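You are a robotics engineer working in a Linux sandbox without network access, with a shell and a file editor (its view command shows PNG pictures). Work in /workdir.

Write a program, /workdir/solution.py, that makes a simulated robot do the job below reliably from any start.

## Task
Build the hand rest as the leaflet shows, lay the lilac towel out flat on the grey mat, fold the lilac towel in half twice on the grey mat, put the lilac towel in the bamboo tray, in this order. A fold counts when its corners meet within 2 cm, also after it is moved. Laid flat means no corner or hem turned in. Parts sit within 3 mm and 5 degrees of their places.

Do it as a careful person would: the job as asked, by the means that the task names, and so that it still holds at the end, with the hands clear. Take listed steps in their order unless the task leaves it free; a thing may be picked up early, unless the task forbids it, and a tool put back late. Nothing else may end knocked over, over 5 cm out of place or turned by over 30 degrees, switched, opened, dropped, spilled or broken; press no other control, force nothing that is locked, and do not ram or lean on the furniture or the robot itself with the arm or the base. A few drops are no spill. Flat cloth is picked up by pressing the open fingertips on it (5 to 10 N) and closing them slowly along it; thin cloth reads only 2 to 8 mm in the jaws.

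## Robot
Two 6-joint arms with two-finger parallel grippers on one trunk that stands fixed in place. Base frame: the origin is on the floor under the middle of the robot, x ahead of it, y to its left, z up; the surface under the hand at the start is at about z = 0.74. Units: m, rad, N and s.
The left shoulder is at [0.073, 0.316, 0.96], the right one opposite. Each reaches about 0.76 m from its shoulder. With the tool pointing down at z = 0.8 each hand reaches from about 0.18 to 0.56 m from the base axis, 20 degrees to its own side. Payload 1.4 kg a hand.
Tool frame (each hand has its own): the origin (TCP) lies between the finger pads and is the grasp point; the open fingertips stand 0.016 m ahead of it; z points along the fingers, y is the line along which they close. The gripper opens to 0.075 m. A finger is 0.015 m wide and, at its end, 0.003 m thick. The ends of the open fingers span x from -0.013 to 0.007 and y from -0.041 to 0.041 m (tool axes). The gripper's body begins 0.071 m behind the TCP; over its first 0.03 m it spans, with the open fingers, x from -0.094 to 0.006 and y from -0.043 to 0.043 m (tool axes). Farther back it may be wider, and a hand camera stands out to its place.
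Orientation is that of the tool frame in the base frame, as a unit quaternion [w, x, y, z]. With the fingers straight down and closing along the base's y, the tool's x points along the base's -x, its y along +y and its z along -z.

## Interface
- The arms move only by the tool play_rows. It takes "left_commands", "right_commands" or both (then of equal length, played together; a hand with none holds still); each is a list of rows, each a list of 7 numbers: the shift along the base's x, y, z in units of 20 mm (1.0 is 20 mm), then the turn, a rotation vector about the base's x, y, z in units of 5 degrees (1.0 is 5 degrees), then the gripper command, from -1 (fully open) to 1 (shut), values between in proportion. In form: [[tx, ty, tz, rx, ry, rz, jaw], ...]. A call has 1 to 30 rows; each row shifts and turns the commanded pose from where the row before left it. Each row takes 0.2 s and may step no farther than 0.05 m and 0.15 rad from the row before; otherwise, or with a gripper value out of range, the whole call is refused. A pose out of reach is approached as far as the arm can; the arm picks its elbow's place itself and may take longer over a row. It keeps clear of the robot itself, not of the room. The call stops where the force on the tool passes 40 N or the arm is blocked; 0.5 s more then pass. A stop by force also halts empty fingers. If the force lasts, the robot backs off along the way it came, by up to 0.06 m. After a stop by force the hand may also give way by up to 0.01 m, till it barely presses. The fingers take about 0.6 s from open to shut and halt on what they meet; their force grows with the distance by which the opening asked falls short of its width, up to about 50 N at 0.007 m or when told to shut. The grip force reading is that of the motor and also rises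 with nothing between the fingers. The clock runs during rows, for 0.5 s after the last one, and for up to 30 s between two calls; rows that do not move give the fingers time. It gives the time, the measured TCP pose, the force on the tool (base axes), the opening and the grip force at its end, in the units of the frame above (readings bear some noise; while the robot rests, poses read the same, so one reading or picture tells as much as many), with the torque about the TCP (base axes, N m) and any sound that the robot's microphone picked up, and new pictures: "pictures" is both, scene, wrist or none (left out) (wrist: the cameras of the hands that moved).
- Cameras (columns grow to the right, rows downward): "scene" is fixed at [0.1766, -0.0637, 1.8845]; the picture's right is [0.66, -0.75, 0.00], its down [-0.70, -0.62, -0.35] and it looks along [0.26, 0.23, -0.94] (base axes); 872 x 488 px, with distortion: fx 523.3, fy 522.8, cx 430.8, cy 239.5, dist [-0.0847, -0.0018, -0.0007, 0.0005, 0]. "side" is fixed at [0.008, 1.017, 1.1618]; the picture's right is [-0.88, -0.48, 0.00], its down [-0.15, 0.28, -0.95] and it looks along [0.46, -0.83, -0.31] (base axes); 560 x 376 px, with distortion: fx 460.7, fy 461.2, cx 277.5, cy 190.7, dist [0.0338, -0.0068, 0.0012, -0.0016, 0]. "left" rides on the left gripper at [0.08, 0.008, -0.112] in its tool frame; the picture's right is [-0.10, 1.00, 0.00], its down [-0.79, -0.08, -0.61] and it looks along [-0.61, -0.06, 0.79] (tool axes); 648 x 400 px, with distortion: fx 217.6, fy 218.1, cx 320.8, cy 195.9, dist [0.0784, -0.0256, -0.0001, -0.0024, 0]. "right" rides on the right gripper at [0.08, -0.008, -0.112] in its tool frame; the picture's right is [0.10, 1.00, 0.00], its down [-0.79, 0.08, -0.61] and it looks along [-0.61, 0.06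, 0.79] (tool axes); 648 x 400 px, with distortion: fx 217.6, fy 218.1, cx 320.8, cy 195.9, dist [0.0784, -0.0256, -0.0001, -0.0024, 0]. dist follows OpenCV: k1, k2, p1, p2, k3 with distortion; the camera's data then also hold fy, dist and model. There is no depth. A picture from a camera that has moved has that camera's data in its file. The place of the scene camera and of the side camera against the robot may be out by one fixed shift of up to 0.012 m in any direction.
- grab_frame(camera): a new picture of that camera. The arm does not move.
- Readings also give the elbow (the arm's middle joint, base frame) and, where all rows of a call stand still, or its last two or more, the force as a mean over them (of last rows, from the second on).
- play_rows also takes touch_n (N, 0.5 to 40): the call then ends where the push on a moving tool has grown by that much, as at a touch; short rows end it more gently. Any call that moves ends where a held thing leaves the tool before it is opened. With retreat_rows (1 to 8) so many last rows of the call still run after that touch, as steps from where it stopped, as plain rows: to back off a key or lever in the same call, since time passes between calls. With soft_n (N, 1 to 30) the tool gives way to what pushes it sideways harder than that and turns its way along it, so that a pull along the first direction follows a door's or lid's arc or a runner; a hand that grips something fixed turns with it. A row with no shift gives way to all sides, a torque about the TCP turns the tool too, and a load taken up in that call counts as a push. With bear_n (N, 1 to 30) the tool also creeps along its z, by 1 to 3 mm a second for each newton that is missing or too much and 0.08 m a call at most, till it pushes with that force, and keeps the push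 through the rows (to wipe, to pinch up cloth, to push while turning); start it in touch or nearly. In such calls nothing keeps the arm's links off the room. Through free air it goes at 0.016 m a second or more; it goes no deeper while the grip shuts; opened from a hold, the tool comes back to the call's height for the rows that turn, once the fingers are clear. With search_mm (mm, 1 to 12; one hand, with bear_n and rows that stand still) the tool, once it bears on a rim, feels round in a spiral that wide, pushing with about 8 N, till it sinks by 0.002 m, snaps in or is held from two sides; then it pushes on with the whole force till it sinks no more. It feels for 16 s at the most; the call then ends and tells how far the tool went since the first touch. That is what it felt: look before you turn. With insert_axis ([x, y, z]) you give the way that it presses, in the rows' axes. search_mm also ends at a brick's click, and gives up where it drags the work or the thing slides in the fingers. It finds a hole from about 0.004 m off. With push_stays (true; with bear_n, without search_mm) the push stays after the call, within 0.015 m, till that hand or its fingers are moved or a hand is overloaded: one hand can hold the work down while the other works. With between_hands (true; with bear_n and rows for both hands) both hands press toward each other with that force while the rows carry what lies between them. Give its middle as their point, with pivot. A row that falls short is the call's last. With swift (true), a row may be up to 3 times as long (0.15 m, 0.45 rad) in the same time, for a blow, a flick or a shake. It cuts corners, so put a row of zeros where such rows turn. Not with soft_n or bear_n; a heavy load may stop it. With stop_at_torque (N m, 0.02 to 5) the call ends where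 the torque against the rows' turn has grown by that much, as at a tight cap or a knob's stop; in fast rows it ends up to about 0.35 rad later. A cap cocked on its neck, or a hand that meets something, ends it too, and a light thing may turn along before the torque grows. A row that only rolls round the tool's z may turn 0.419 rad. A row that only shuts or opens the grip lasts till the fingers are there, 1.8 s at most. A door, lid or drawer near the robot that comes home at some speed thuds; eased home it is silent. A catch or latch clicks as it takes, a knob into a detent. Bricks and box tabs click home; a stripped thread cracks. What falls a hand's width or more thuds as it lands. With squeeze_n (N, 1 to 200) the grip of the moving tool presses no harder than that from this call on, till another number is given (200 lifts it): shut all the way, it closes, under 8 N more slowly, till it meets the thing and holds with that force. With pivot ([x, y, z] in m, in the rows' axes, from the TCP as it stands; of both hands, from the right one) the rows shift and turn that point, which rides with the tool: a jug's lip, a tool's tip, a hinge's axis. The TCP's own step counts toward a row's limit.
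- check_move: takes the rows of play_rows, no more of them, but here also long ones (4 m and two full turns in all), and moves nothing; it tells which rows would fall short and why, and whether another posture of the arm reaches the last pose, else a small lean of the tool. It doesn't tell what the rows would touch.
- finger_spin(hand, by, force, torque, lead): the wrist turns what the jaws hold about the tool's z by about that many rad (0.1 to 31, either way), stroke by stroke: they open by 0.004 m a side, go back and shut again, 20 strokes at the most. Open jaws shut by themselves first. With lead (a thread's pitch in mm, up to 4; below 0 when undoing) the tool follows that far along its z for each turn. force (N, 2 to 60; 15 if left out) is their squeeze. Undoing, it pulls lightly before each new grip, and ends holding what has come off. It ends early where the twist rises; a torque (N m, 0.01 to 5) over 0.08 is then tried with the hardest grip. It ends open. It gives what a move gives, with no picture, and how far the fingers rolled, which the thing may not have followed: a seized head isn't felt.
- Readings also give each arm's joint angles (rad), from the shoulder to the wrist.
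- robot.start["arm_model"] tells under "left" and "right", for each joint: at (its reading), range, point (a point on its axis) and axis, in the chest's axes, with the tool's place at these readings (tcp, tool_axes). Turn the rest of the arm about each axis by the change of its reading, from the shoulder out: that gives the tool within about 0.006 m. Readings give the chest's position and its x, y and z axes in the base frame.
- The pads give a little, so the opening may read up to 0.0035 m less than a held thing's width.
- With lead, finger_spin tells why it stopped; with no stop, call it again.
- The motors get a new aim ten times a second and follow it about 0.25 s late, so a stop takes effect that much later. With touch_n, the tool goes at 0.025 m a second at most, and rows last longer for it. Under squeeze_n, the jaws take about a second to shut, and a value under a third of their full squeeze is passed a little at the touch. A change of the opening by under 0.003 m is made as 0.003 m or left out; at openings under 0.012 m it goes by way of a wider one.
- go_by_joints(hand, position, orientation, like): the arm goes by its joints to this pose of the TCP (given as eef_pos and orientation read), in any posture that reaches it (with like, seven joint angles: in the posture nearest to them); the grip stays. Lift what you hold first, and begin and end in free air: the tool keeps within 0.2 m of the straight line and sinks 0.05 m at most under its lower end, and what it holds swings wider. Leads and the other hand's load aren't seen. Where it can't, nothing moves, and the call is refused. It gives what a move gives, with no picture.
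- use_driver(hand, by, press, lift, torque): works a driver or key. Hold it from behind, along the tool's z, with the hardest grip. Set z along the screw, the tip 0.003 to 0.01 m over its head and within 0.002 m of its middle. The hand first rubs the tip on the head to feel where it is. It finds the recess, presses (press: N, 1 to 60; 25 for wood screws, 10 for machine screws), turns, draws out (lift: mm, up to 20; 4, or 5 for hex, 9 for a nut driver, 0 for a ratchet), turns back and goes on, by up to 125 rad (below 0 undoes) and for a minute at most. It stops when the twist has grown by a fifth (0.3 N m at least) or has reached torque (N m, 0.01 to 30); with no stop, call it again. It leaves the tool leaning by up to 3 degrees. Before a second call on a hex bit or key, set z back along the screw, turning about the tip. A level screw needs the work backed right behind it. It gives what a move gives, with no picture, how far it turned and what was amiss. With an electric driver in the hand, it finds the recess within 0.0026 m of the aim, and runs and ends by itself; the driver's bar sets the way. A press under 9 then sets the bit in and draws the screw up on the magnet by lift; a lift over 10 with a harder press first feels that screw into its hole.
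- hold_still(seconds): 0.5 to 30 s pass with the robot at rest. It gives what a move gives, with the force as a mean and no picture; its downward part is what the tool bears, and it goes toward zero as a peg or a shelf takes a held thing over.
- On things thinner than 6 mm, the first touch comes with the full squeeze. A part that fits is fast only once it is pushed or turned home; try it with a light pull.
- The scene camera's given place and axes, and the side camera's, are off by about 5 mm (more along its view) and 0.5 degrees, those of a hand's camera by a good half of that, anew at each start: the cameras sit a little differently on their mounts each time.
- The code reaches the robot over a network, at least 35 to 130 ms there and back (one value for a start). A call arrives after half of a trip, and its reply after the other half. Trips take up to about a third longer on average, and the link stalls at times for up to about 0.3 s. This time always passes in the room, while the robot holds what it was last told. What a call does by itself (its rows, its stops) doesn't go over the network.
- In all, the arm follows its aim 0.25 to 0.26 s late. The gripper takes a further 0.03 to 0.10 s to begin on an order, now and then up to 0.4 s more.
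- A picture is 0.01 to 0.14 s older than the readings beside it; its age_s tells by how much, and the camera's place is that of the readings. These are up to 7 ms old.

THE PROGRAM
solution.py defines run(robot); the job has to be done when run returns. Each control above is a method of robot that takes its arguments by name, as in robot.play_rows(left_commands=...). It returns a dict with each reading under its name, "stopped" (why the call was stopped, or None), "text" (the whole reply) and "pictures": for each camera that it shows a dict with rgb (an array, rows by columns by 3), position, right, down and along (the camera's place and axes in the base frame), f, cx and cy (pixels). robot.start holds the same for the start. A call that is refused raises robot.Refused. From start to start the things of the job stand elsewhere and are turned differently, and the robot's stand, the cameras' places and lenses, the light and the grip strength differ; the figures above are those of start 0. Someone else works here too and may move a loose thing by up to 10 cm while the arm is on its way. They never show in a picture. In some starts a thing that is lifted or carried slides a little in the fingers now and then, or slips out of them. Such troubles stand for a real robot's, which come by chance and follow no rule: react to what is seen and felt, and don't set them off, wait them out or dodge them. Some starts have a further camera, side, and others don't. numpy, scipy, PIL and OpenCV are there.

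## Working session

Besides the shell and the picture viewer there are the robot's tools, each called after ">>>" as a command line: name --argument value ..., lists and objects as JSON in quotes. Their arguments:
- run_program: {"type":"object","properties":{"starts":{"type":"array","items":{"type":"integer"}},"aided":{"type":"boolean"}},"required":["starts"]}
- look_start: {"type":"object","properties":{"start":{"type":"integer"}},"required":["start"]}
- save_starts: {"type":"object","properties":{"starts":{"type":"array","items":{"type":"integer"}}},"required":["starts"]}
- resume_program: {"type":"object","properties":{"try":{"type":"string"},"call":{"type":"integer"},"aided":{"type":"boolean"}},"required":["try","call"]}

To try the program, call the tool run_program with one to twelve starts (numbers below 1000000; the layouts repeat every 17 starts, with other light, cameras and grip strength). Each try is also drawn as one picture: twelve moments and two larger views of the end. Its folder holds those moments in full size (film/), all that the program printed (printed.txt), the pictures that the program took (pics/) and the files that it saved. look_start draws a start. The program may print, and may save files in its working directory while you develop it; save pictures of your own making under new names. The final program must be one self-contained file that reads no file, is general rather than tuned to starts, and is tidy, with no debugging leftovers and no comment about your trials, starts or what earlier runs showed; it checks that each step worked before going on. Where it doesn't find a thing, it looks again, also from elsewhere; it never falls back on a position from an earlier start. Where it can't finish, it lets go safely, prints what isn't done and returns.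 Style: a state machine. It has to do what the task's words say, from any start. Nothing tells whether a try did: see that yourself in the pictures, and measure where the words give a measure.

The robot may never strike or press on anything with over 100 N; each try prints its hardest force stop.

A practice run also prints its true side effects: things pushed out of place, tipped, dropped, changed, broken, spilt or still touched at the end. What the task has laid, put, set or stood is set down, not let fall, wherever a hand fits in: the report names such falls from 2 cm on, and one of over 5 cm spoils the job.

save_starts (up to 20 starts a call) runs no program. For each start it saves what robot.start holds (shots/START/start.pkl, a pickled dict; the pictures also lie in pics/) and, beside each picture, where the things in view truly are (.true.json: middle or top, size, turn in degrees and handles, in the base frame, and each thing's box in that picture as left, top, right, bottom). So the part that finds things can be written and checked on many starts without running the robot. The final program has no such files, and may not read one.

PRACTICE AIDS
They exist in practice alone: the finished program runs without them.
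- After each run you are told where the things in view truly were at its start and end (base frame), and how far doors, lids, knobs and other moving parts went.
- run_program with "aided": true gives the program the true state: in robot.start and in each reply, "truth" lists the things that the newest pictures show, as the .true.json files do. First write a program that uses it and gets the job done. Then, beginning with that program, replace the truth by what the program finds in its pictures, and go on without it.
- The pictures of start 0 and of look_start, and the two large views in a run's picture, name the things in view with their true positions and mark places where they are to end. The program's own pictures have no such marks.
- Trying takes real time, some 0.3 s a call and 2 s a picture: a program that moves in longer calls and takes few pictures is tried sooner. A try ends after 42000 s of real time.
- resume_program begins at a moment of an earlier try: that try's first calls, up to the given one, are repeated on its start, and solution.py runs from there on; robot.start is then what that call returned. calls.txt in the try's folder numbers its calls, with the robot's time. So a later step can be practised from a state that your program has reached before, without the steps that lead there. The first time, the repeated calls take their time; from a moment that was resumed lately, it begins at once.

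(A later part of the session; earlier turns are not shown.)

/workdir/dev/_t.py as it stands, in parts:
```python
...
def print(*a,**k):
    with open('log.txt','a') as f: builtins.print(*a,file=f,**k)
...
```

```bash
cd /workdir && cat src/45_parts_sight.py
```

```text
# ---------------------------------------------------------------------------------------------
# Seeing the parts of the hand rest
# ---------------------------------------------------------------------------------------------

def mat_colour(views, mat):
    """The colour that the grey mat has for one camera."""
    grid = placed(np.dstack(np.meshgrid(*[np.linspace(-0.16, 0.16, 21)] * 2, 0.0)).reshape(-1, 3), mat)
    pixels = [view.pixels(grid) for view in views]
    return np.median(np.vstack([sample(view.image, p[view.shows(p)]) for view, p in zip(views, pixels)]), 0)


def tints(view, sigma=1.0):
    """Log red over green, log blue over green and log brightness, all against the mat's colour."""
    logs = np.log(blur(view.image, sigma) / view.grey + 0.03)
    return np.dstack([logs[..., 0] - logs[..., 1], logs[..., 2] - logs[..., 1], logs.mean(2)])


def ramp(values, low, high):
    return np.clip((values - low) / (high - low), 0.0, 1.0).astype(np.float32)


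def colours(view):
    """How white, pale, black, gold, pink and wooden each pixel is, from 0 to 1."""
    red, blue, bright = np.moveaxis(tints(view, 0.8), 2, 0)
    colourless = ramp(blue - red, -0.42, -0.25) * ramp(red, 0.25, 0.15)
    return {"white": colourless * ramp(bright, 0.1, 0.35),
            "pale": colourless * ramp(bright, -0.3, -0.05),
            "black": ramp(bright, -0.2, -1.0),
            "gold": ramp(-blue - red, 0.27, 0.45) * ramp(-blue, 0.5, 0.7),
            "pink": ramp(red + blue, 0.05, 0.35) * ramp(red - blue, 0.15, 0.3),
            "wood": ramp(np.abs(red - 0.19), 0.14, 0.09) * ramp(np.abs(blue + 0.37), 0.21, 0.15)}


def box_outline(view, solid, size, rounding):
    """The outline of a rounded box seen from above: upper edges, but lower ones under the sides that show."""
    points, outward = rectangle(size[:2] - 3 * rounding * np.ones(2), 0.004)
    camera, along = solid.own(view.position), np.cross(UP, outward)
    points = points + 0.5 * rounding * outward
    shows = ((camera - points) * outward).sum(1) > rounding
    points[:, 2] = np.where(shows, -1, 1) * (size[2] / 2 - rounding)
    across = unit(np.cross(along, camera - points))
    return solid.points(points + rounding * across), across @ solid.axes.T, along @ solid.axes.T


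def arc(angles):
    return np.stack([np.cos(angles), np.sin(angles), 0 * angles], -1)


def rim_outline(view, foot, hole):
    """The side of a hole's rim that is toward the camera."""
    outward = arc(heading(foot.own(view.position) - hole) + np.linspace(-1.2, 1.2, 16))
    return foot.points(hole + HOLE_RADIUS * outward), outward @ foot.axes.T, np.cross(UP, outward) @ foot.axes.T


def post_outline(view, post):
    """The outline of a post, which is long along its own z: two sides and two round ends."""
    camera = post.own(view.position)
    toward, side = heading(camera), np.arccos(min(1.0, POST_RADIUS / norm(camera[:2])))
    outward = arc(np.repeat([toward - side, toward + side], 14))
    points = [POST_RADIUS * outward + np.tile(np.linspace(-0.45, 0.45, 14), 2)[:, None] * POST_LENGTH * UP]
    parts = [(outward, np.tile(UP, (28, 1)))]
    for end in (-1, 1):
        cap_shows = end * camera[2] > POST_LENGTH / 2
        outward = arc(toward + np.pi * cap_shows + np.linspace(-1.2, 1.2, 14))
        points.append((POST_RADIUS - POST_BEVEL) * outward + end * (POST_LENGTH / 2 - POST_BEVEL) * UP)
        parts.append((outward + end * UP, np.cross(UP, outward)))
    return (post.points(np.vstack(points)), *(np.vstack(part) @ post.axes.T for part in zip(*parts)))


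# How far a part may be from a guess at its place: shift (m) and turn (rad).
ON_TABLE = np.array([0.006, 0.006, 0.0003, 0.002, 0.002, 0.05])
ROUGHLY = np.array([0.006, 0.006, 0.003, 0.005, 0.005, 0.05])
IN_HAND = np.array([0.004, 0.004, 0.0001, 0.004, 0.004, 0.03])


def fit_solid(outlines, guess, spread, reaches, least_rise):
    change, share = fit_outlines(lambda x: outlines(guess.nudged(x)), np.zeros(6), spread, reaches, least_rise)
    return guess.nudged(change), share


def fit_about(fit, view, guess):
    """The best of the fits that begin at the guess and at places round it."""
    ray = unit(guess.middle - view.position)
    shifts = np.vstack([0 * X, 0.007 * arc(np.arange(6) * np.pi / 3),
                        0.005 * UP, -0.005 * UP, 0.008 * ray, -0.008 * ray])
    return max((fit(view, Solid(guess.middle + shift, guess.axes), ROUGHLY, (6, 3, 2)) for shift in shifts),
               key=lambda found: found[1])


def fit_foot(view, guess, spread, reaches):
    blue = blur(view.image[..., 2], 0.8) / view.grey[2]

    def outlines(foot):
        top = Solid(foot.points(FOOT[2] / 2 * UP), foot.axes)
        return ([(view, -blue, *box_outline(view, foot, FOOT, 0.0006)),
                 (view, -blue, *box_outline(view, top, FOOT * [1, 1, 0], 0.0002))]
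                + [(view, blue, *rim_outline(view, foot, hole)) for hole in HOLES])

    return fit_solid(outlines, guess, spread, reaches, 0.025)


def fit_post(view, guess, spread=ON_TABLE, reaches=(9, 4, 2), on_wood=True):
    signal = (blur(view.image, 0.8) / view.grey) @ np.float32([-0.3 if on_wood else -0.95, 0.0, 1.0])
    return fit_solid(lambda post: [(view, signal, *post_outline(view, post))], guess, spread, reaches, 0.025)


def fit_cushion(view, guess, spread, reaches):
    tint = tints(view, 0.9)
    signal = -tint[..., 0] - tint[..., 1]

    def outlines(cushion):
        pad = Solid(cushion.points((CUSHION[2] - PAD[2]) / 2 * UP), cushion.axes)
        return [(view, signal, *box_outline(view, pad, PAD, PAD_ROUNDING))]

    return fit_solid(outlines, guess, spread, reaches, 0.03)


def silhouette(view, points):
    """The pixels that a convex thing with these outer points covers."""
    mask = np.zeros(view.hidden.shape, np.uint8)
    hull = cv2.convexHull(np.clip(16 * view.pixels(points), -3e4, 3e4).round().astype(np.int32))
    return cv2.fillConvexPoly(mask, hull, 1, cv2.LINE_8, 4) > 0


def post_pixels(view, post):
    ring = POST_RADIUS * arc(np.linspace(0, 2 * np.pi, 16, endpoint=False))
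    return silhouette(view, post.points(np.vstack([ring + end * POST_LENGTH / 2 * UP for end in (-1, 1)])))


def box_pixels(view, solid, size):
    return silhouette(view, solid.points(BOX_CORNERS * size))


def seated_post(foot, hole):
    return Solid(foot.points(hole + (POST_LENGTH / 2 - HOLE_DEPTH) * UP), foot.axes)


def seated_cushion(foot):
    return Solid(foot.points((REST_HEIGHT - FOOT[2] / 2 - CUSHION[2] / 2) * UP), foot.axes)


def standing_post(place, level=TABLE_Z):
    return Solid.level(at_height(place, level + POST_LENGTH / 2))


def lying_post(place, yaw, level=TABLE_Z):
    return Solid(at_height(place, level + POST[0] / 2), turn(yaw * UP) @ turn(np.pi / 2 * Y))


def stands(post):
    return abs(post.axes[2, 2]) > 0.9


def post_guesses(view, chart, gold, level=TABLE_Z):
    """The likeliest standing post and the likeliest lying post on this level, from the gold in the picture."""
    slices = [chart.drawn(view, level + z, gold)[0] for z in np.linspace(0.005, POST_LENGTH - 0.003, 7)]
    column = blur(np.mean(slices, 0), 0.006 / chart.cell)
    _, middle, yaw = chart.best_rectangle(chart.drawn(view, level + POST[0] / 2, gold)[0], POST[:0:-1], 0.009,
                                          np.arange(0, np.pi, np.pi / 18))
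    return standing_post(chart.points.reshape(-1, 2)[column.argmax()], level), lying_post(middle, yaw, level)


def post_near(view, guess, others):
    """The post at about this place as a hand's camera sees it, standing or lying; None if there is none."""
    gold = colours(view)["gold"] * ~view.hidden
    for other in others:
        gold *= ~post_pixels(view, other)
    level = guess.middle[2] - POST[2 if stands(guess) else 0] / 2
    fits = [fit_post(view, post) for post in post_guesses(view, Chart.around(guess.middle, 0.06, 0.002), gold, level)]
    post, share = max(fits, key=lambda fit: fit[1] + gold[post_pixels(view, fit[0])].sum() / (gold.sum() + 1))
    inside = post_pixels(view, post) & ~view.hidden
    return post if share > 0.5 and inside.any() and gold[inside].mean() > 0.5 else None


class Bench:
    """The table and the hand rest's parts as the scene camera shows them.

    Once the foot has all of its posts, the cushion may be up on them and hide them: the rest is then topped."""

    def __init__(self, view, mat, before=None):
        self.view, self.mat, self.colours = view, mat, colours(view)
        self.chart = Chart(mat[:2] + [-0.3, -0.25], mat[:2] + [0.245, 0.75], 0.003)
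        self.find_table()
        seat = seated_cushion(before.foot).middle if before and all(before.filled) else None
        self.cushion = None if seat is None else self.find_cushion(seat[2])
        self.topped = self.cushion is not None and norm(self.cushion.middle - seat) < 0.025
        if self.topped:
            self.foot, self.filled, self.posts = before.foot, before.filled, []
        else:
            self.cushion, self.foot = self.find_cushion(TABLE_Z + CUSHION[2] / 2), self.find_foot()
            self.filled = [self.foot is not None and self.is_filled(hole) for hole in HOLES]
            self.posts = self.find_posts()

    def drawn(self, colour, z):
        return self.chart.drawn(self.view, z, self.colours[colour])[0]

    def find_table(self):
        local = (self.chart.points - self.mat[:2]) @ turn(self.mat[3] * UP)[:2, :2]
        self.off_mat = np.linalg.norm(np.maximum(np.abs(local) - np.array(MAT_SIZE) / 2, 0), axis=2)
        self.bare = (self.drawn("wood", TABLE_Z) > 0.5) | (self.off_mat < 0.008)
        self.bare = grown(grown(self.bare, 1), -1) & self.chart.drawn(self.view, TABLE_Z)[1]
        self.table = grown(self.chart.under(self.chart.points[largest(grown(self.bare, -4))]), 4)

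    def find_cushion(self, z):
        pink = self.drawn("pink", z + (CUSHION[2] - PAD[2]) / 2)
        score, middle, yaw = self.chart.best_rectangle(pink, PAD, 0.02, np.arange(0, np.pi, 0.06))
        if score < 0.45:
            return None
        return fit_cushion(self.view, Solid.level(at_height(middle, z), yaw), ON_TABLE, (4, 2))[0]

    def find_foot(self):
        z = TABLE_Z + FOOT[2]
        white = np.where(self.table & (self.off_mat > 0.015), self.drawn("pale", z), self.drawn("white", z))
        solid = np.maximum(white, ndimage.binary_fill_holes(white > 0.5))
        score, middle, yaw = self.chart.best_rectangle(solid, FOOT, 0.02, np.arange(0, np.pi, 0.06))
        if score < 0.55:
            return None
        return fit_foot(self.view, Solid.level(at_height(middle, TABLE_Z + FOOT[2] / 2), yaw), ON_TABLE, (4, 2))[0]

    def is_filled(self, hole):
        post = seated_post(self.foot, hole)
        shaft = self.view.pixels(post.points(np.linspace(-0.015, 0.03, 8)[:, None] * UP))
        floor = self.view.pixels(self.foot.points(hole))
        return bool(sample(self.colours["white"], shaft).mean() < 0.3
                    and sample(self.colours["gold"], shaft).mean() > 0.25
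                    and sample(self.colours["black"], floor[None])[0] < 0.9)

    def find_posts(self):
        """The posts that are not in the foot."""
        gold, posts = self.colours["gold"].copy(), []
        for post in self.seated():
            gold *= ~grown(post_pixels(self.view, post), 2)
        if self.cushion:
            gold *= ~grown(box_pixels(self.view, self.cushion, CUSHION), 2)
        edge = cv2.convexHull(self.chart.points[self.table].astype(np.float32))[:, 0]
        gold *= silhouette(self.view, [at_height(point, TABLE_Z + z) for point in edge for z in (0.0, 0.03)])
        for _ in range(len(HOLES) - sum(self.filled)):
            guesses = post_guesses(self.view, self.chart, gold)
            masks = [post_pixels(self.view, post) for post in guesses]
            scores = [gold[mask].sum() / (mask.sum() + gold[grown(mask, 6) & ~mask].sum()) for mask in masks]
            post = guesses[int(scores[1] > scores[0] + 0.05)]
            if max(scores) > 0.25:
                posts.append(self.resting(post))
                gold *= ~grown(post_pixels(self.view, post), 2)
        return posts

    def resting(self, post):
        """A post that seems to be inside the foot is on top of it, nearer to the camera."""
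        if self.foot is None or np.any(np.abs(self.foot.own(post.middle)[:2]) > FOOT[:2] / 2 + 0.005):
            return post
        ray = self.view.position - post.middle
        return Solid(post.middle + ray * FOOT[2] / ray[2], post.axes)

    def seated(self):
        return [seated_post(self.foot, hole) for hole, filled in zip(HOLES, self.filled) if filled]

    def obstacles(self, *without):
        """The parts as boxes, but for these."""
        boxes = [(self.foot, FOOT), (self.cushion, CUSHION)] + [(post, POST) for post in self.posts + self.seated()]
        return [(solid, size) for solid, size in boxes if solid and not any(solid is other for other in without)]

    def room(self, *gone):
        """How far each cell is from the table's edge and from everything on it but these boxes."""
        free = self.bare.copy()
        for solid, size in gone:
            free |= self.chart.drawn(self.view, TABLE_Z, grown(box_pixels(self.view, solid, size), 3))[0] > 0.5
        for solid, size in self.obstacles(*[solid for solid, _ in gone]):
            free &= ~self.chart.under(solid.points(BOX_CORNERS * size))
        return self.chart.cell * ndimage.distance_transform_edt(np.pad(self.table & free, 1))[1:-1, 1:-1]
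```

```bash
cd /workdir && cat src/90_job.py src/55_transfer.py
```

```text
# ---------------------------------------------------------------------------------------------
# The job
# ---------------------------------------------------------------------------------------------

class Job:
    """The state machine: each state is a method that does one step and gives the next state.

    After every step, and after every trouble, a survey finds out from a new picture how things stand."""

    MOST_TRIES = collections.defaultdict(lambda: 14, find_the_mat=4, calibrate_arms=3, survey_parts=32,
                                         survey_towel=160, spread_towel=60, pull_towel=40, unfold_towel=30)
    MOST_FOLDINGS = 11
    GOALS = ("build the hand rest", "lay the towel out flat", "fold the towel once", "fold the towel again",
             "put the towel in the tray")

    def __init__(self, robot):
        self.robot, self.rig = robot, Rig(robot)
        self.tries, self.done = collections.Counter(), 0
        self.mat = self.bench = self.plan = self.tray = None
        self.view = self.towel = self.flat = self.overhang = None
        self.uncalibrated, self.cushion_pressed = list(self.rig.hands.values()), False
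        self.folds, self.pulled, self.tried_places = 0, False, []

    def run(self):
        state = self.find_the_mat
        while state:
            name = state.__name__
            self.tries[name] += 1
            if self.tries[name] > self.MOST_TRIES[name]:
                break
            try:
                state = state()
            except (Trouble, self.robot.Refused) as trouble:
                print("%s: %s" % (name.replace("_", " "), trouble))
                state = self.recover
        if state:
            self.let_go_safely()
            print("Not done: " + ", ".join(self.GOALS[self.done:]))

    def let_go_safely(self):
        with contextlib.suppress(Trouble, self.robot.Refused):
            if self.done:
                put_cloth_down(self.rig, spread_middle(self.mat))
            self.rig.park()

    def recover(self):
        self.tries["recover"] = 0
        self.let_go_safely()
        if self.uncalibrated:
            return self.calibrate_arms if self.mat is not None else self.find_the_mat
        return self.survey_towel if self.done else self.survey_parts

    # Getting ready

    def find_the_mat(self):
        self.rig.park()
        view = self.rig.grab("scene")
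        found = find_mat(view)
        if found is None:
            raise Trouble("the mat does not show")
        self.mat, self.rig.scene_change = found
        self.rig.greys["scene"] = mat_colour([view.nudged(self.rig.scene_change)], self.mat)
        return self.calibrate_arms

    def calibrate_arms(self):
        self.uncalibrated = [hand for hand in self.uncalibrated if not calibrate(hand, self.mat)]
        if self.uncalibrated and self.tries["calibrate_arms"] < self.MOST_TRIES["calibrate_arms"]:
            return self.calibrate_arms
        self.uncalibrated = []
        return self.survey_parts

    # The hand rest

    def survey_parts(self):
        hand = self.rig.left
        self.rig.park()
        self.bench = bench = Bench(self.rig.scene(), self.mat, self.bench)
        if bench.topped and self.cushion_pressed:
            self.done = 1
            return self.survey_towel
        self.cushion_pressed = False
        if bench.foot is None or bench.cushion is None or not (bench.posts or all(bench.filled)):
            raise Trouble("not all parts of the hand rest show")
        if bench.topped:
            return self.move_cushion_aside
        if not any(bench.filled) and self.tries["move_cushion_aside"] + self.tries["place_foot"] < 5:
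            if cushion_is_in_the_way(hand, bench):
                return self.move_cushion_aside
            self.plan = plan_foot(hand, bench)
            if self.plan:
                return self.place_foot
        if all(bench.filled):
            return self.fit_cushion
        return self.fit_post if stands(self.next_post) else self.stand_post

    @property
    def next_post(self):
        """The loose post nearest to the foot, but rather one that has not been tried where it is."""
        return min(self.bench.posts, key=lambda post: norm(post.middle - self.bench.foot.middle)
                   + sum(norm(post.middle - place) < 0.015 for place in self.tried_places) // 2)

    def move_cushion_aside(self):
        shelve_cushion(self.rig.left, self.bench)
        return self.survey_parts

    def place_foot(self):
        move_foot(self.rig.left, self.plan)
        return self.survey_parts

    def stand_post(self):
        post = self.next_post
        self.tried_places.append(post.middle)
        stand_post_up(self.rig.left, self.bench, post)
        return self.survey_parts

    def fit_post(self):
        post = self.next_post
        self.tried_places.append(post.middle)
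        fit_one_post(self.rig.left, self.bench, post)
        return self.survey_parts

    def fit_cushion(self):
        fit_the_cushion(self.rig.left, self.bench)
        self.cushion_pressed, self.tried_places = True, []
        return self.survey_parts

    # The towel

    @property
    def boxes(self):
        return self.bench.obstacles() + rim_of(self.tray) + [drop_before(self.mat)]

    def survey_towel(self):
        self.rig.park()
        self.view = view = self.rig.scene()
        self.tray = find_tray(view, self.mat) or self.tray
        table = Chart(self.mat[:2] + [-0.32, -0.65], self.mat[:2] + [0.42, 0.35], 0.002)
        self.towel = towel = Outline.find(view, table)
        if towel is None or self.tray is None:
            raise Trouble("the towel or the tray does not show")
        if self.folds == 2 and norm((towel.middle - self.tray.middle)[:2]) < 0.05:
            return self.check_tray
        on_mat = towel.beyond(Solid.level(self.mat[:3], self.mat[3]), MAT_SIZE) < (0.008 if self.folds else 0.0)
        for folds, shape, state in ((2, QUARTER, self.check_second_fold), (1, HALF, self.check_first_fold),
                                    (0, FLAT, self.first_fold)):
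            if folds <= self.folds and on_mat and towel.is_rectangle(*shape):
                self.folds, self.done = folds, 2 + folds
                return state
        was_folded, self.folds, self.done = self.folds and towel.area < 0.6 * TOWEL ** 2, 0, 1
        return self.unfold_towel if was_folded else self.spread_towel

    def freshness(self, *corners):
        """Less for corners at places where the towel was tried before and has stayed."""
        return 0.3 ** sum(norm(corner.tip - place) < 0.012 for corner in corners for place in self.tried_places)

    def spread_towel(self):
        """Hangs the towel by a hem where one shows; else pulls it open and hangs it by any two places in turn."""
        score, corners, length = best_hem(self.rig, self.towel, self.boxes, self.freshness)
        LOG("pair", score, length, *[c.tip for c in (corners or {}).values()])
        is_promising = score >= 0.04 and self.towel.area >= 0.4 * TOWEL ** 2
        if not (is_promising or self.pulled and score >= 0.001):
            return self.pull_towel
        self.tried_places += [corner.tip for corner in corners.values()]
        self.pulled = False
        hang_and_lay(self.rig, corners, length, self.boxes, spread_middle(self.mat))
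        return self.survey_towel

    def pull_towel(self):
        hand = self.rig.right
        start, goal = runway(hand, self.mat, self.boxes)
        corner = best_lead(hand, self.towel, goal, self.boxes, self.freshness)
        if corner is None:
            return self.unfold_towel
        LOG("drag", hand.side, corner.tip, corner.score, goal)
        self.tried_places.append(corner.tip)
        pull_open(self.rig, take_corners(self.rig, {hand: corner}, self.boxes)[hand], start, goal)
        self.pulled = True
        return self.survey_towel

    def unfold_towel(self):
        pinch = take_top_layer(self.rig, self.towel, self.towel.outermost(unit(X - Y)).tip, self.boxes)
        LOG("ridge", pinch.hand.side, pinch.point)
        pull_open(self.rig, pinch, *runway(pinch.hand, self.mat, self.boxes))
        self.pulled = True
        return self.survey_towel

    def first_fold(self):
        self.folds, self.flat, self.overhang = 1, self.towel, None
        fold_once(self.rig, self.towel, self.boxes)
        return self.survey_towel

    @property
    def may_fold_anew(self):
        return self.tries["first_fold"] < self.MOST_FOLDINGS

    def fold_anew(self):
        self.folds, self.done, self.tried_places = 0, 1, []
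        return self.unfold_towel

    def check_first_fold(self):
        self.overhang = self.overhang or self.towel.overhang(self.flat)
        LOG("overhang", np.array(self.overhang))
        return self.fold_anew if max(self.overhang) > FOLD_GAP and self.may_fold_anew else self.second_fold

    def second_fold(self):
        self.folds = 2
        fold_again(self.rig, self.towel, self.boxes)
        return self.survey_towel

    def check_second_fold(self):
        """Sorts out a fold that is plainly off; the close check follows in the tray, where a hand has room to look."""
        corner = OpenCorner(self.view, self.towel.middle, MAT_Z)
        gap = corner.gap(corner.bottom_reckoned(self.overhang[0]))
        LOG("gap", gap)
        return self.fold_anew if gap > FOLD_GAP + 0.008 and self.may_fold_anew else self.put_away

    def put_away(self):
        put_in_tray(self.rig, self.towel, self.tray, self.boxes)
        return self.survey_towel

    def check_tray(self):
        """Asks for a margin that covers the error of measuring, and for less of it as the tries run out."""
        if self.towel.beyond(self.tray, TRAY) < 0.0 and self.towel.is_rectangle(*QUARTER):
            corner, bottom = OpenCorner(self.view, self.towel.middle, TRAY_Z), None
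            with contextlib.suppress(Trouble):
                bottom = corner.bottom_seen(look_from_low(self.rig.right, corner))
            self.rig.park()
            gap = corner.gap(bottom or corner.bottom_reckoned(self.overhang[0]))
            margin = (0.0033 if bottom else 0.005) * min(1.0, 2 - 2 * self.tries["first_fold"] / self.MOST_FOLDINGS)
            LOG("gap", gap, margin, bottom is not None)
            if gap < FOLD_GAP - max(margin, 0.0):
                return None
        if self.may_fold_anew:
            return self.fold_anew
        print("Not done: the towel does not lie in the tray with its corners within 2 cm")
        return None


def run(robot):
    Job(robot).run()
# ---------------------------------------------------------------------------------------------
# Moving rigid parts
# ---------------------------------------------------------------------------------------------

LIFTS = (0.004, 0.012, 0.035, 0.06, 0.09, 0.12)
Grip = collections.namedtuple("Grip", "cost tool opening width lifts", defaults=[LIFTS[1:]])
Plan = collections.namedtuple("Plan", "cost thing grip goal lift")
NUDGES = np.vstack([0 * X, 0.0035 * arc(np.array([0, 3, 1, 4, 2, 5]) * np.pi / 3),
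                    0.007 * arc(np.array([0, 4, 2, 6, 1, 5, 3, 7]) * np.pi / 4)])


def clearance(points, boxes):
    """The least distance from the points to any of the boxes."""
    return min([np.linalg.norm(np.maximum(np.abs(solid.own(points)) - size / 2, 0), axis=1).min()
                for solid, size in boxes], default=1.0)


def box_points(size):
    return np.array(list(itertools.product(*[np.linspace(-s / 2, s / 2, 2 + int(s / 0.02)) for s in size])))


def way_between(start, goal, lift, count=9):
    """A thing's places from over its start to over its goal, all at the height of the lift."""
    level = max(start.middle[2] + lift, goal.middle[2] + min(lift, 0.015))
    steps = [start.toward(goal, share) for share in np.linspace(0, 1, count)]
    return [step.raised(level - step.middle[2]) for step in steps]


def plan_transfer(hand, size, choices, goals, boxes):
    """The cheapest way to take a thing by one of the (thing, grip) choices to one of the (cost, place) goals."""
    shape = box_points(size)

    def fits(tool, opening, margin):
        points = tool.points(hand_shape(opening))
        return hand.reaches(*tool) and points[:, 2].min() > TABLE_Z + 0.001 and clearance(points, boxes) > margin

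    def stands_at(place, grip, opening, margin):
        return all(fits(place.raised(height).carrying(grip.tool), opening, margin) for height in (0.0, 0.05))

    def passes(plan, margin):
        way = way_between(plan.thing, plan.goal, plan.lift, 17)
        return (stands_at(plan.goal, plan.grip, plan.grip.width + 0.016, margin)
                and all(clearance(step.points(shape), boxes) > margin + 0.003 for step in way[2:-2])
                and all(fits(step.carrying(plan.grip.tool), plan.grip.width, margin + 0.003) for step in way))

    def failures(tool):
        return sum(norm(tool.middle - other.middle) < 0.02 and norm(turn_between(tool.axes, other.axes)) < 0.17
                   for other in hand.failed_grips)

    plans = []
    choices = [(thing, grip._replace(cost=grip.cost + 0.25 * failures(thing.carrying(grip.tool))))
               for thing, grip in choices]
    for margin, penalty in ((0.01, 0.0), (0.002, 0.5)):
        takes = [(thing, grip) for thing, grip in choices if stands_at(thing, grip, grip.opening, margin)]
        for (thing, grip), (cost, goal) in itertools.product(takes, goals):
            cost += penalty + grip.cost + 0.04 * np.arccos(np.clip(np.sum(thing.axes * goal.axes) / 2 - 0.5, -1, 1))
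            plans += [(Plan(cost + 4 * lift, thing, grip, goal, lift), margin) for lift in grip.lifts]
    return next((plan for plan, margin in sorted(plans, key=lambda pair: pair[0].cost) if passes(plan, margin)), None)


class Load:
    """A part on its way in a hand; offset is where the tool is in the part's own frame."""

    def __init__(self, hand, plan, name):
        self.hand, self.plan, self.name, self.offset = hand, plan, name, plan.grip.tool
        self.origin = plan.thing

    def __enter__(self):
        return self

    def __exit__(self, kind, *_):
        """Whatever went wrong, a part that is still in the hand is set down where it was taken."""
        if kind:
            self.hand.failed_grips.append(self.plan.thing.carrying(self.plan.grip.tool))
        if kind and self.hand.opening == 0.0:
            with contextlib.suppress(Trouble):
                self.check()
                self.go([self.place.raised(0.02)] + way_between(self.origin, self.plan.goal, self.plan.lift)[::-1],
                        speed=0.12)
                self.lower(self.origin, 0.01)
            self.release()

    @property
    def place(self):
        return self.hand.pose.carrying(self.offset.relative(Solid.level(0 * X)))

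    def seen_at(self, place):
        self.offset = place.relative(self.hand.pose)

    def check(self):
        if abs(self.hand.width - self.plan.grip.width) > 0.008:
            raise Trouble("the %s is not in the hand" % self.name)

    def hover(self, place, *points):
        """The picture from the open hand round this place of the part, drawn back till the points show."""
        tool = place.carrying(self.offset)
        behind = max([tool.own(point)[0] - 0.07 for point in points] + [0.0])
        back = at_height(tool.axes[:, 0], 0.0)
        self.hand.opening = self.plan.grip.opening
        for share in np.linspace(1, 0, 5):
            position = tool.middle + back * share * behind / (back @ back)
            if self.hand.reaches(position, tool.axes, 0.05):
                break
        self.hand.travel(position, tool.axes)
        return self.hand.look()

    def take(self, thing, height, squeeze):
        """Goes down round the part from just above it and closes the jaws."""
        hand, tool = self.hand, thing.carrying(self.offset)
        hand.settle(*tool.raised(height))
        for _ in range(2):
            hand.move(*tool, touch_n=5)
            if hand.position[2] < tool.middle[2] + 0.003:
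                break
        if hand.position[2] > tool.middle[2] + 0.006:
            raise Trouble("the fingers met something over the %s" % self.name)
        hand.grip(0.0, squeeze_n=squeeze)
        hand.rig.note("took")
        self.origin = thing
        self.check()

    def go(self, places, **options):
        stopped = self.hand.rig.follow({self.hand.side: [place.carrying(self.offset) for place in places]}, **options)
        self.check()
        return stopped

    def carry(self, goal):
        """Lifts the part and takes it to over its goal."""
        way = way_between(self.plan.thing, goal, self.plan.lift)
        shift = at_height(self.place.middle - way[0].middle, 0.0)
        way = [step.nudged(np.r_[shift * share, 0, 0, 0]) for step, share in zip(way, np.linspace(1, 0, len(way)))]
        for places, speed in ((way[:1], 0.1), (way[1:], 0.15)):
            if self.go(places, speed=speed) and norm(self.place.middle - places[-1].middle) > 0.012:
                raise Trouble("the %s was stopped on its way" % self.name)

    def lower(self, goal, height):
        """Lowers the part from this height over its goal till it touches; gives how far above the goal that is."""
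        self.hand.settle(*goal.raised(height).carrying(self.offset))
        self.go([goal.raised(-0.01)], touch_n=4)
        return self.place.middle[2] - goal.middle[2]

    def press(self, goal, force):
        """Pushes the part down with this force; gives how far above its goal it then is."""
        self.hand.rig.play({self.hand.side: [row_for(0 * X, 0 * X, 0.0)] * 6}, bear_n=force, insert_axis=[0, 0, -1])
        self.check()
        return self.place.middle[2] - goal.middle[2]

    def drag(self, goal, force):
        """Slides the part over the table to its goal, bearing down on it all the way."""
        self.press(goal, force)
        self.go([Solid(at_height(goal.middle, self.place.middle[2]), self.place.axes)],
                speed=0.06, bear_n=force, insert_axis=[0, 0, -1])

    def fit_into(self, seat, depth, aside, sight=lambda seat: seat):
        """Pushes the part home in a seat so deep; sight(seat) finds the seat anew from just above it.

        The part is first set on the rim beside the seat, so that how far it sinks is known by feel."""
        rim = seat.raised(depth).nudged(np.r_[aside, 0, 0, 0])
        self.lower(rim, 0.012)
        rim_height = self.press(rim, 6) + 0.0015
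        if not -0.009 < rim_height < 0.015:
            raise Trouble("the %s did not meet its seat" % self.name)
        self.seen_at(self.place.raised(-rim_height))
        self.hand.rig.log("rim", rim_height)
        for nudge in NUDGES:
            self.go([self.place.raised(0.008), seat.raised(depth + 0.012)], speed=0.08, rest=1)
            seat = sight(seat)
            aim = Solid(seat.points(nudge), seat.axes)
            self.lower(aim, depth + 0.005)
            high = self.press(aim, 7)
            if high < depth - 0.004:
                high = self.press(aim, 16)
            self.hand.rig.log("pressed", high, self.place.middle - seat.middle)
            self.hand.rig.note("pressed")
            if -0.008 < high < 0.002:
                return self.release()
        raise Trouble("the %s would not go home" % self.name)

    def release(self):
        self.hand.grip(min(self.plan.grip.opening, self.plan.grip.width + 0.016), rows=4)
        self.hand.rig.follow({self.hand.side: self.hand.over(*self.hand.pose)[:3]}, speed=0.12)
```

```bash
cd /workdir && ls runs/087_start100/ && ls runs/087_start100/pics | grep png | tr '\n' ' ' && sed -n 1,140p runs/087_start100/calls.txt | cut -c1-170
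```

```text
calls.txt
film
film.png
pics
printed.txt
solution.py
000_left.png 000_right.png 000_scene.png 000_side.png 003_scene.png 005_left.png 008_left.png 010_left.png 013_left.png 015_left.png 017_left.png 020_left.png 022_left.png 025_left.png 027_left.png 032_right.png 034_right.png 036_right.png 039_right.png 041_right.png 043_right.png 046_right.png 048_right.png 050_right.png 053_scene.png 055_left.png 076_scene.png 079_left.png 097_scene.png 099_left.png 102_scene.png 104_left.png 107_scene.png 109_left.png 123_scene.png 125_left.png 128_scene.png 131_left.png 133_scene.png 135_left.png 148_scene.png 149_scene.png 151_left.png 153_scene.png 155_left.png 157_scene.png 158_scene.png 159_scene.png 161_left.png 163_scene.png 164_scene.png 166_left.png 168_scene.png 170_left.png 173_scene.png 175_left.png 177_scene.png 178_scene.png 179_scene.png 180_scene.png 181_scene.png 182_scene.png 183_scene.png 185_left.png 187_scene.png 1 5.1 s play_rows
2 5.2 s grab_frame
3 8.5 s play_rows
4 8.6 s grab_frame
5 11.7 s play_rows
6 11.8 s grab_frame
7 13.2 s play_rows
8 13.4 s grab_frame
9 17.6 s play_rows
10 17.8 s grab_frame
11 19.2 s play_rows
12 19.4 s grab_frame
13 21.8 s play_rows
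14 22.0 s grab_frame
15 23.8 s play_rows
16 23.9 s grab_frame
17 27.4 s play_rows
18 27.5 s grab_frame
19 30.2 s play_rows
20 30.3 s grab_frame
21 31.6 s play_rows
22 31.7 s grab_frame
23 37.2 s play_rows
24 43.4 s play_rows
25 43.5 s grab_frame
26 45.7 s play_rows
27 45.9 s grab_frame
28 47.4 s play_rows
29 47.5 s grab_frame
30 51.8 s play_rows
31 51.9 s grab_frame
32 54.2 s play_rows
33 54.3 s grab_frame
34 56.2 s play_rows
35 56.3 s grab_frame
36 59.9 s play_rows
37 60.0 s grab_frame
38 62.6 s play_rows
39 62.8 s grab_frame
40 63.8 s play_rows
41 63.9 s grab_frame
42 69.4 s play_rows
43 70.2 s grab_frame
44 74.6 s play_rows
45 74.7 s grab_frame
46 76.2 s play_rows
47 77.2 s play_rows
48 78.3 s play_rows
49 80.5 s play_rows
50 82.0 s play_rows
51 83.0 s play_rows
52 86.9 s play_rows
53 88.2 s play_rows
54 89.2 s play_rows
55 90.3 s play_rows
56 91.3 s play_rows
57 92.3 s play_rows
58 94.0 s play_rows
59 95.6 s play_rows
60 99.5 s play_rows
61 99.6 s grab_frame
62 105.3 s play_rows
63 105.5 s grab_frame
64 106.8 s play_rows
65 107.8 s play_rows
66 108.9 s play_rows
67 110.0 s play_rows
68 111.5 s play_rows
69 113.4 s play_rows
70 114.6 s play_rows
71 116.9 s play_rows
72 118.2 s play_rows
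73 119.2 s play_rows
74 120.6 s play_rows
75 122.0 s play_rows
76 123.6 s play_rows
77 126.7 s play_rows
78 126.8 s grab_frame
79 131.5 s play_rows
80 131.6 s grab_frame
81 134.5 s play_rows
82 134.6 s grab_frame
83 140.0 s play_rows
84 140.1 s grab_frame
85 143.4 s play_rows
86 143.6 s grab_frame
87 150.2 s play_rows
88 150.4 s grab_frame
89 151.5 s play_rows
90 153.5 s play_rows
91 155.2 s play_rows
92 156.2 s play_rows
93 161.7 s play_rows
94 162.7 s play_rows
95 164.2 s play_rows
96 166.1 s play_rows
97 167.7 s play_rows
98 172.8 s play_rows
99 172.9 s grab_frame
100 181.6 s play_rows
101 181.7 s grab_frame
102 185.1 s play_rows
103 185.2 s grab_frame
104 197.3 s play_rows
105 197.4 s grab_frame
106 200.8 s play_rows
107 200.9 s grab_frame
108 206.5 s play_rows
109 206.7 s grab_frame
110 207.8 s play_rows
111 209.7 s play_rows
112 211.4 s play_rows
113 212.5 s play_rows
114 216.4 s play_rows
115 217.5 s play_rows
116 219.1 s play_rows
117 220.7 s play_rows
118 222.3 s play_rows
119 226.6 s play_rows
120 226.7 s grab_frame
121 228.3 s grab_frame
122 234.3 s play_rows
123 234.4 s grab_frame
124 238.9 s play_rows
125 239.1 s grab_frame
126 245.1 s play_rows
127 245.2 s grab_frame
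128 249.7 s play_rows
129 249.8 s grab_frame
130 251.5 s grab_frame
131 253.0 s grab_frame
132 259.6 s play_rows
133 259.7 s grab_frame
134 262.6 s play_rows
135 262.8 s grab_frame
136 264.3 s grab_frame
137 272.2 s play_rows
138 272.3 s grab_frame
139 275.6 s play_rows
140 275.8 s grab_frame
```

```bash
cd /workdir && python3 - <<'E'
import cv2, numpy as np
d='runs/087_start100/pics/'
ims=[]
for n in ['053','076','097','107','123','148']:
    im=cv2.imread(d+n+'_scene.png')
    ims.append(im)
print(ims[0].shape)
crop=[cv2.resize(i[40:260,150:450],None,fx=2,fy=2,interpolation=cv2.INTER_CUBIC) for i in ims]
cv2.imwrite('my/a.png',np.vstack([np.hstack(crop[:3]),np.hstack(crop[3:])]))
E
```

```text
(488, 872, 3)
```

View /workdir/my/a.png

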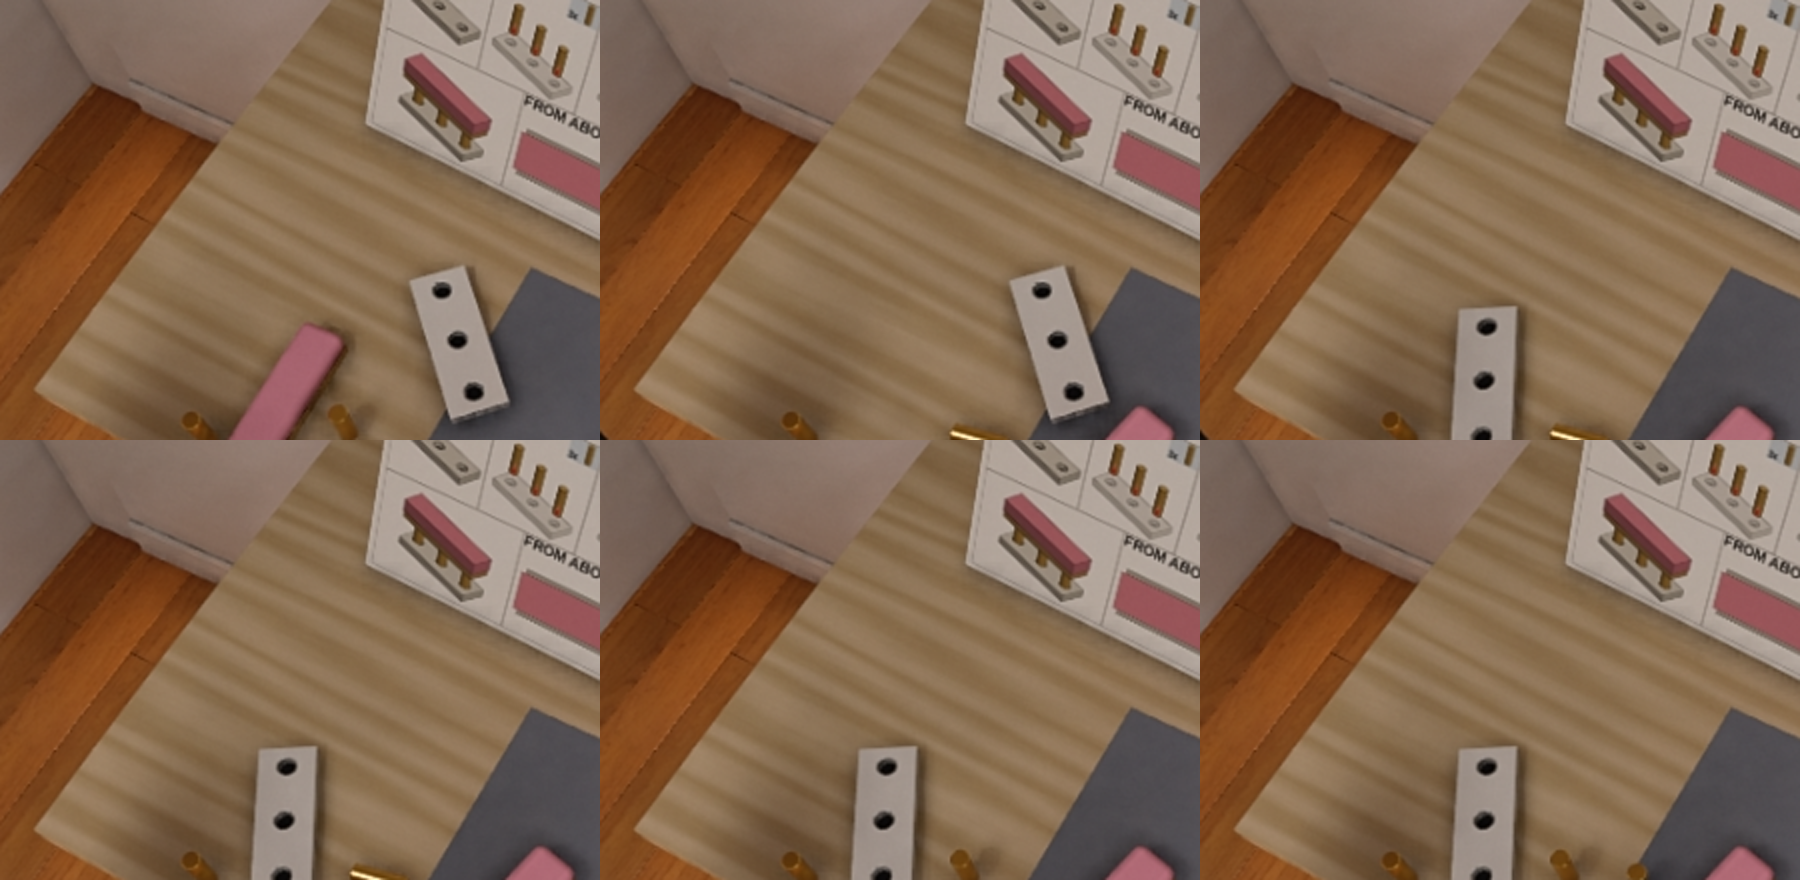

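```bash
cd /workdir && python3 - <<'E'
import cv2, numpy as np
d='runs/087_start100/pics/'
ims=[]
for n in ['053','076','097','107','123','148']:
    im=cv2.imread(d+n+'_scene.png')
    ims.append(im)
crop=[cv2.resize(i[190:350,210:450],None,fx=2.5,fy=2.5,interpolation=cv2.INTER_CUBIC) for i in ims]
cv2.imwrite('my/a.png',np.vstack([np.hstack(crop[:3]),np.hstack(crop[3:])]))
E
```

```text
(no output)
```

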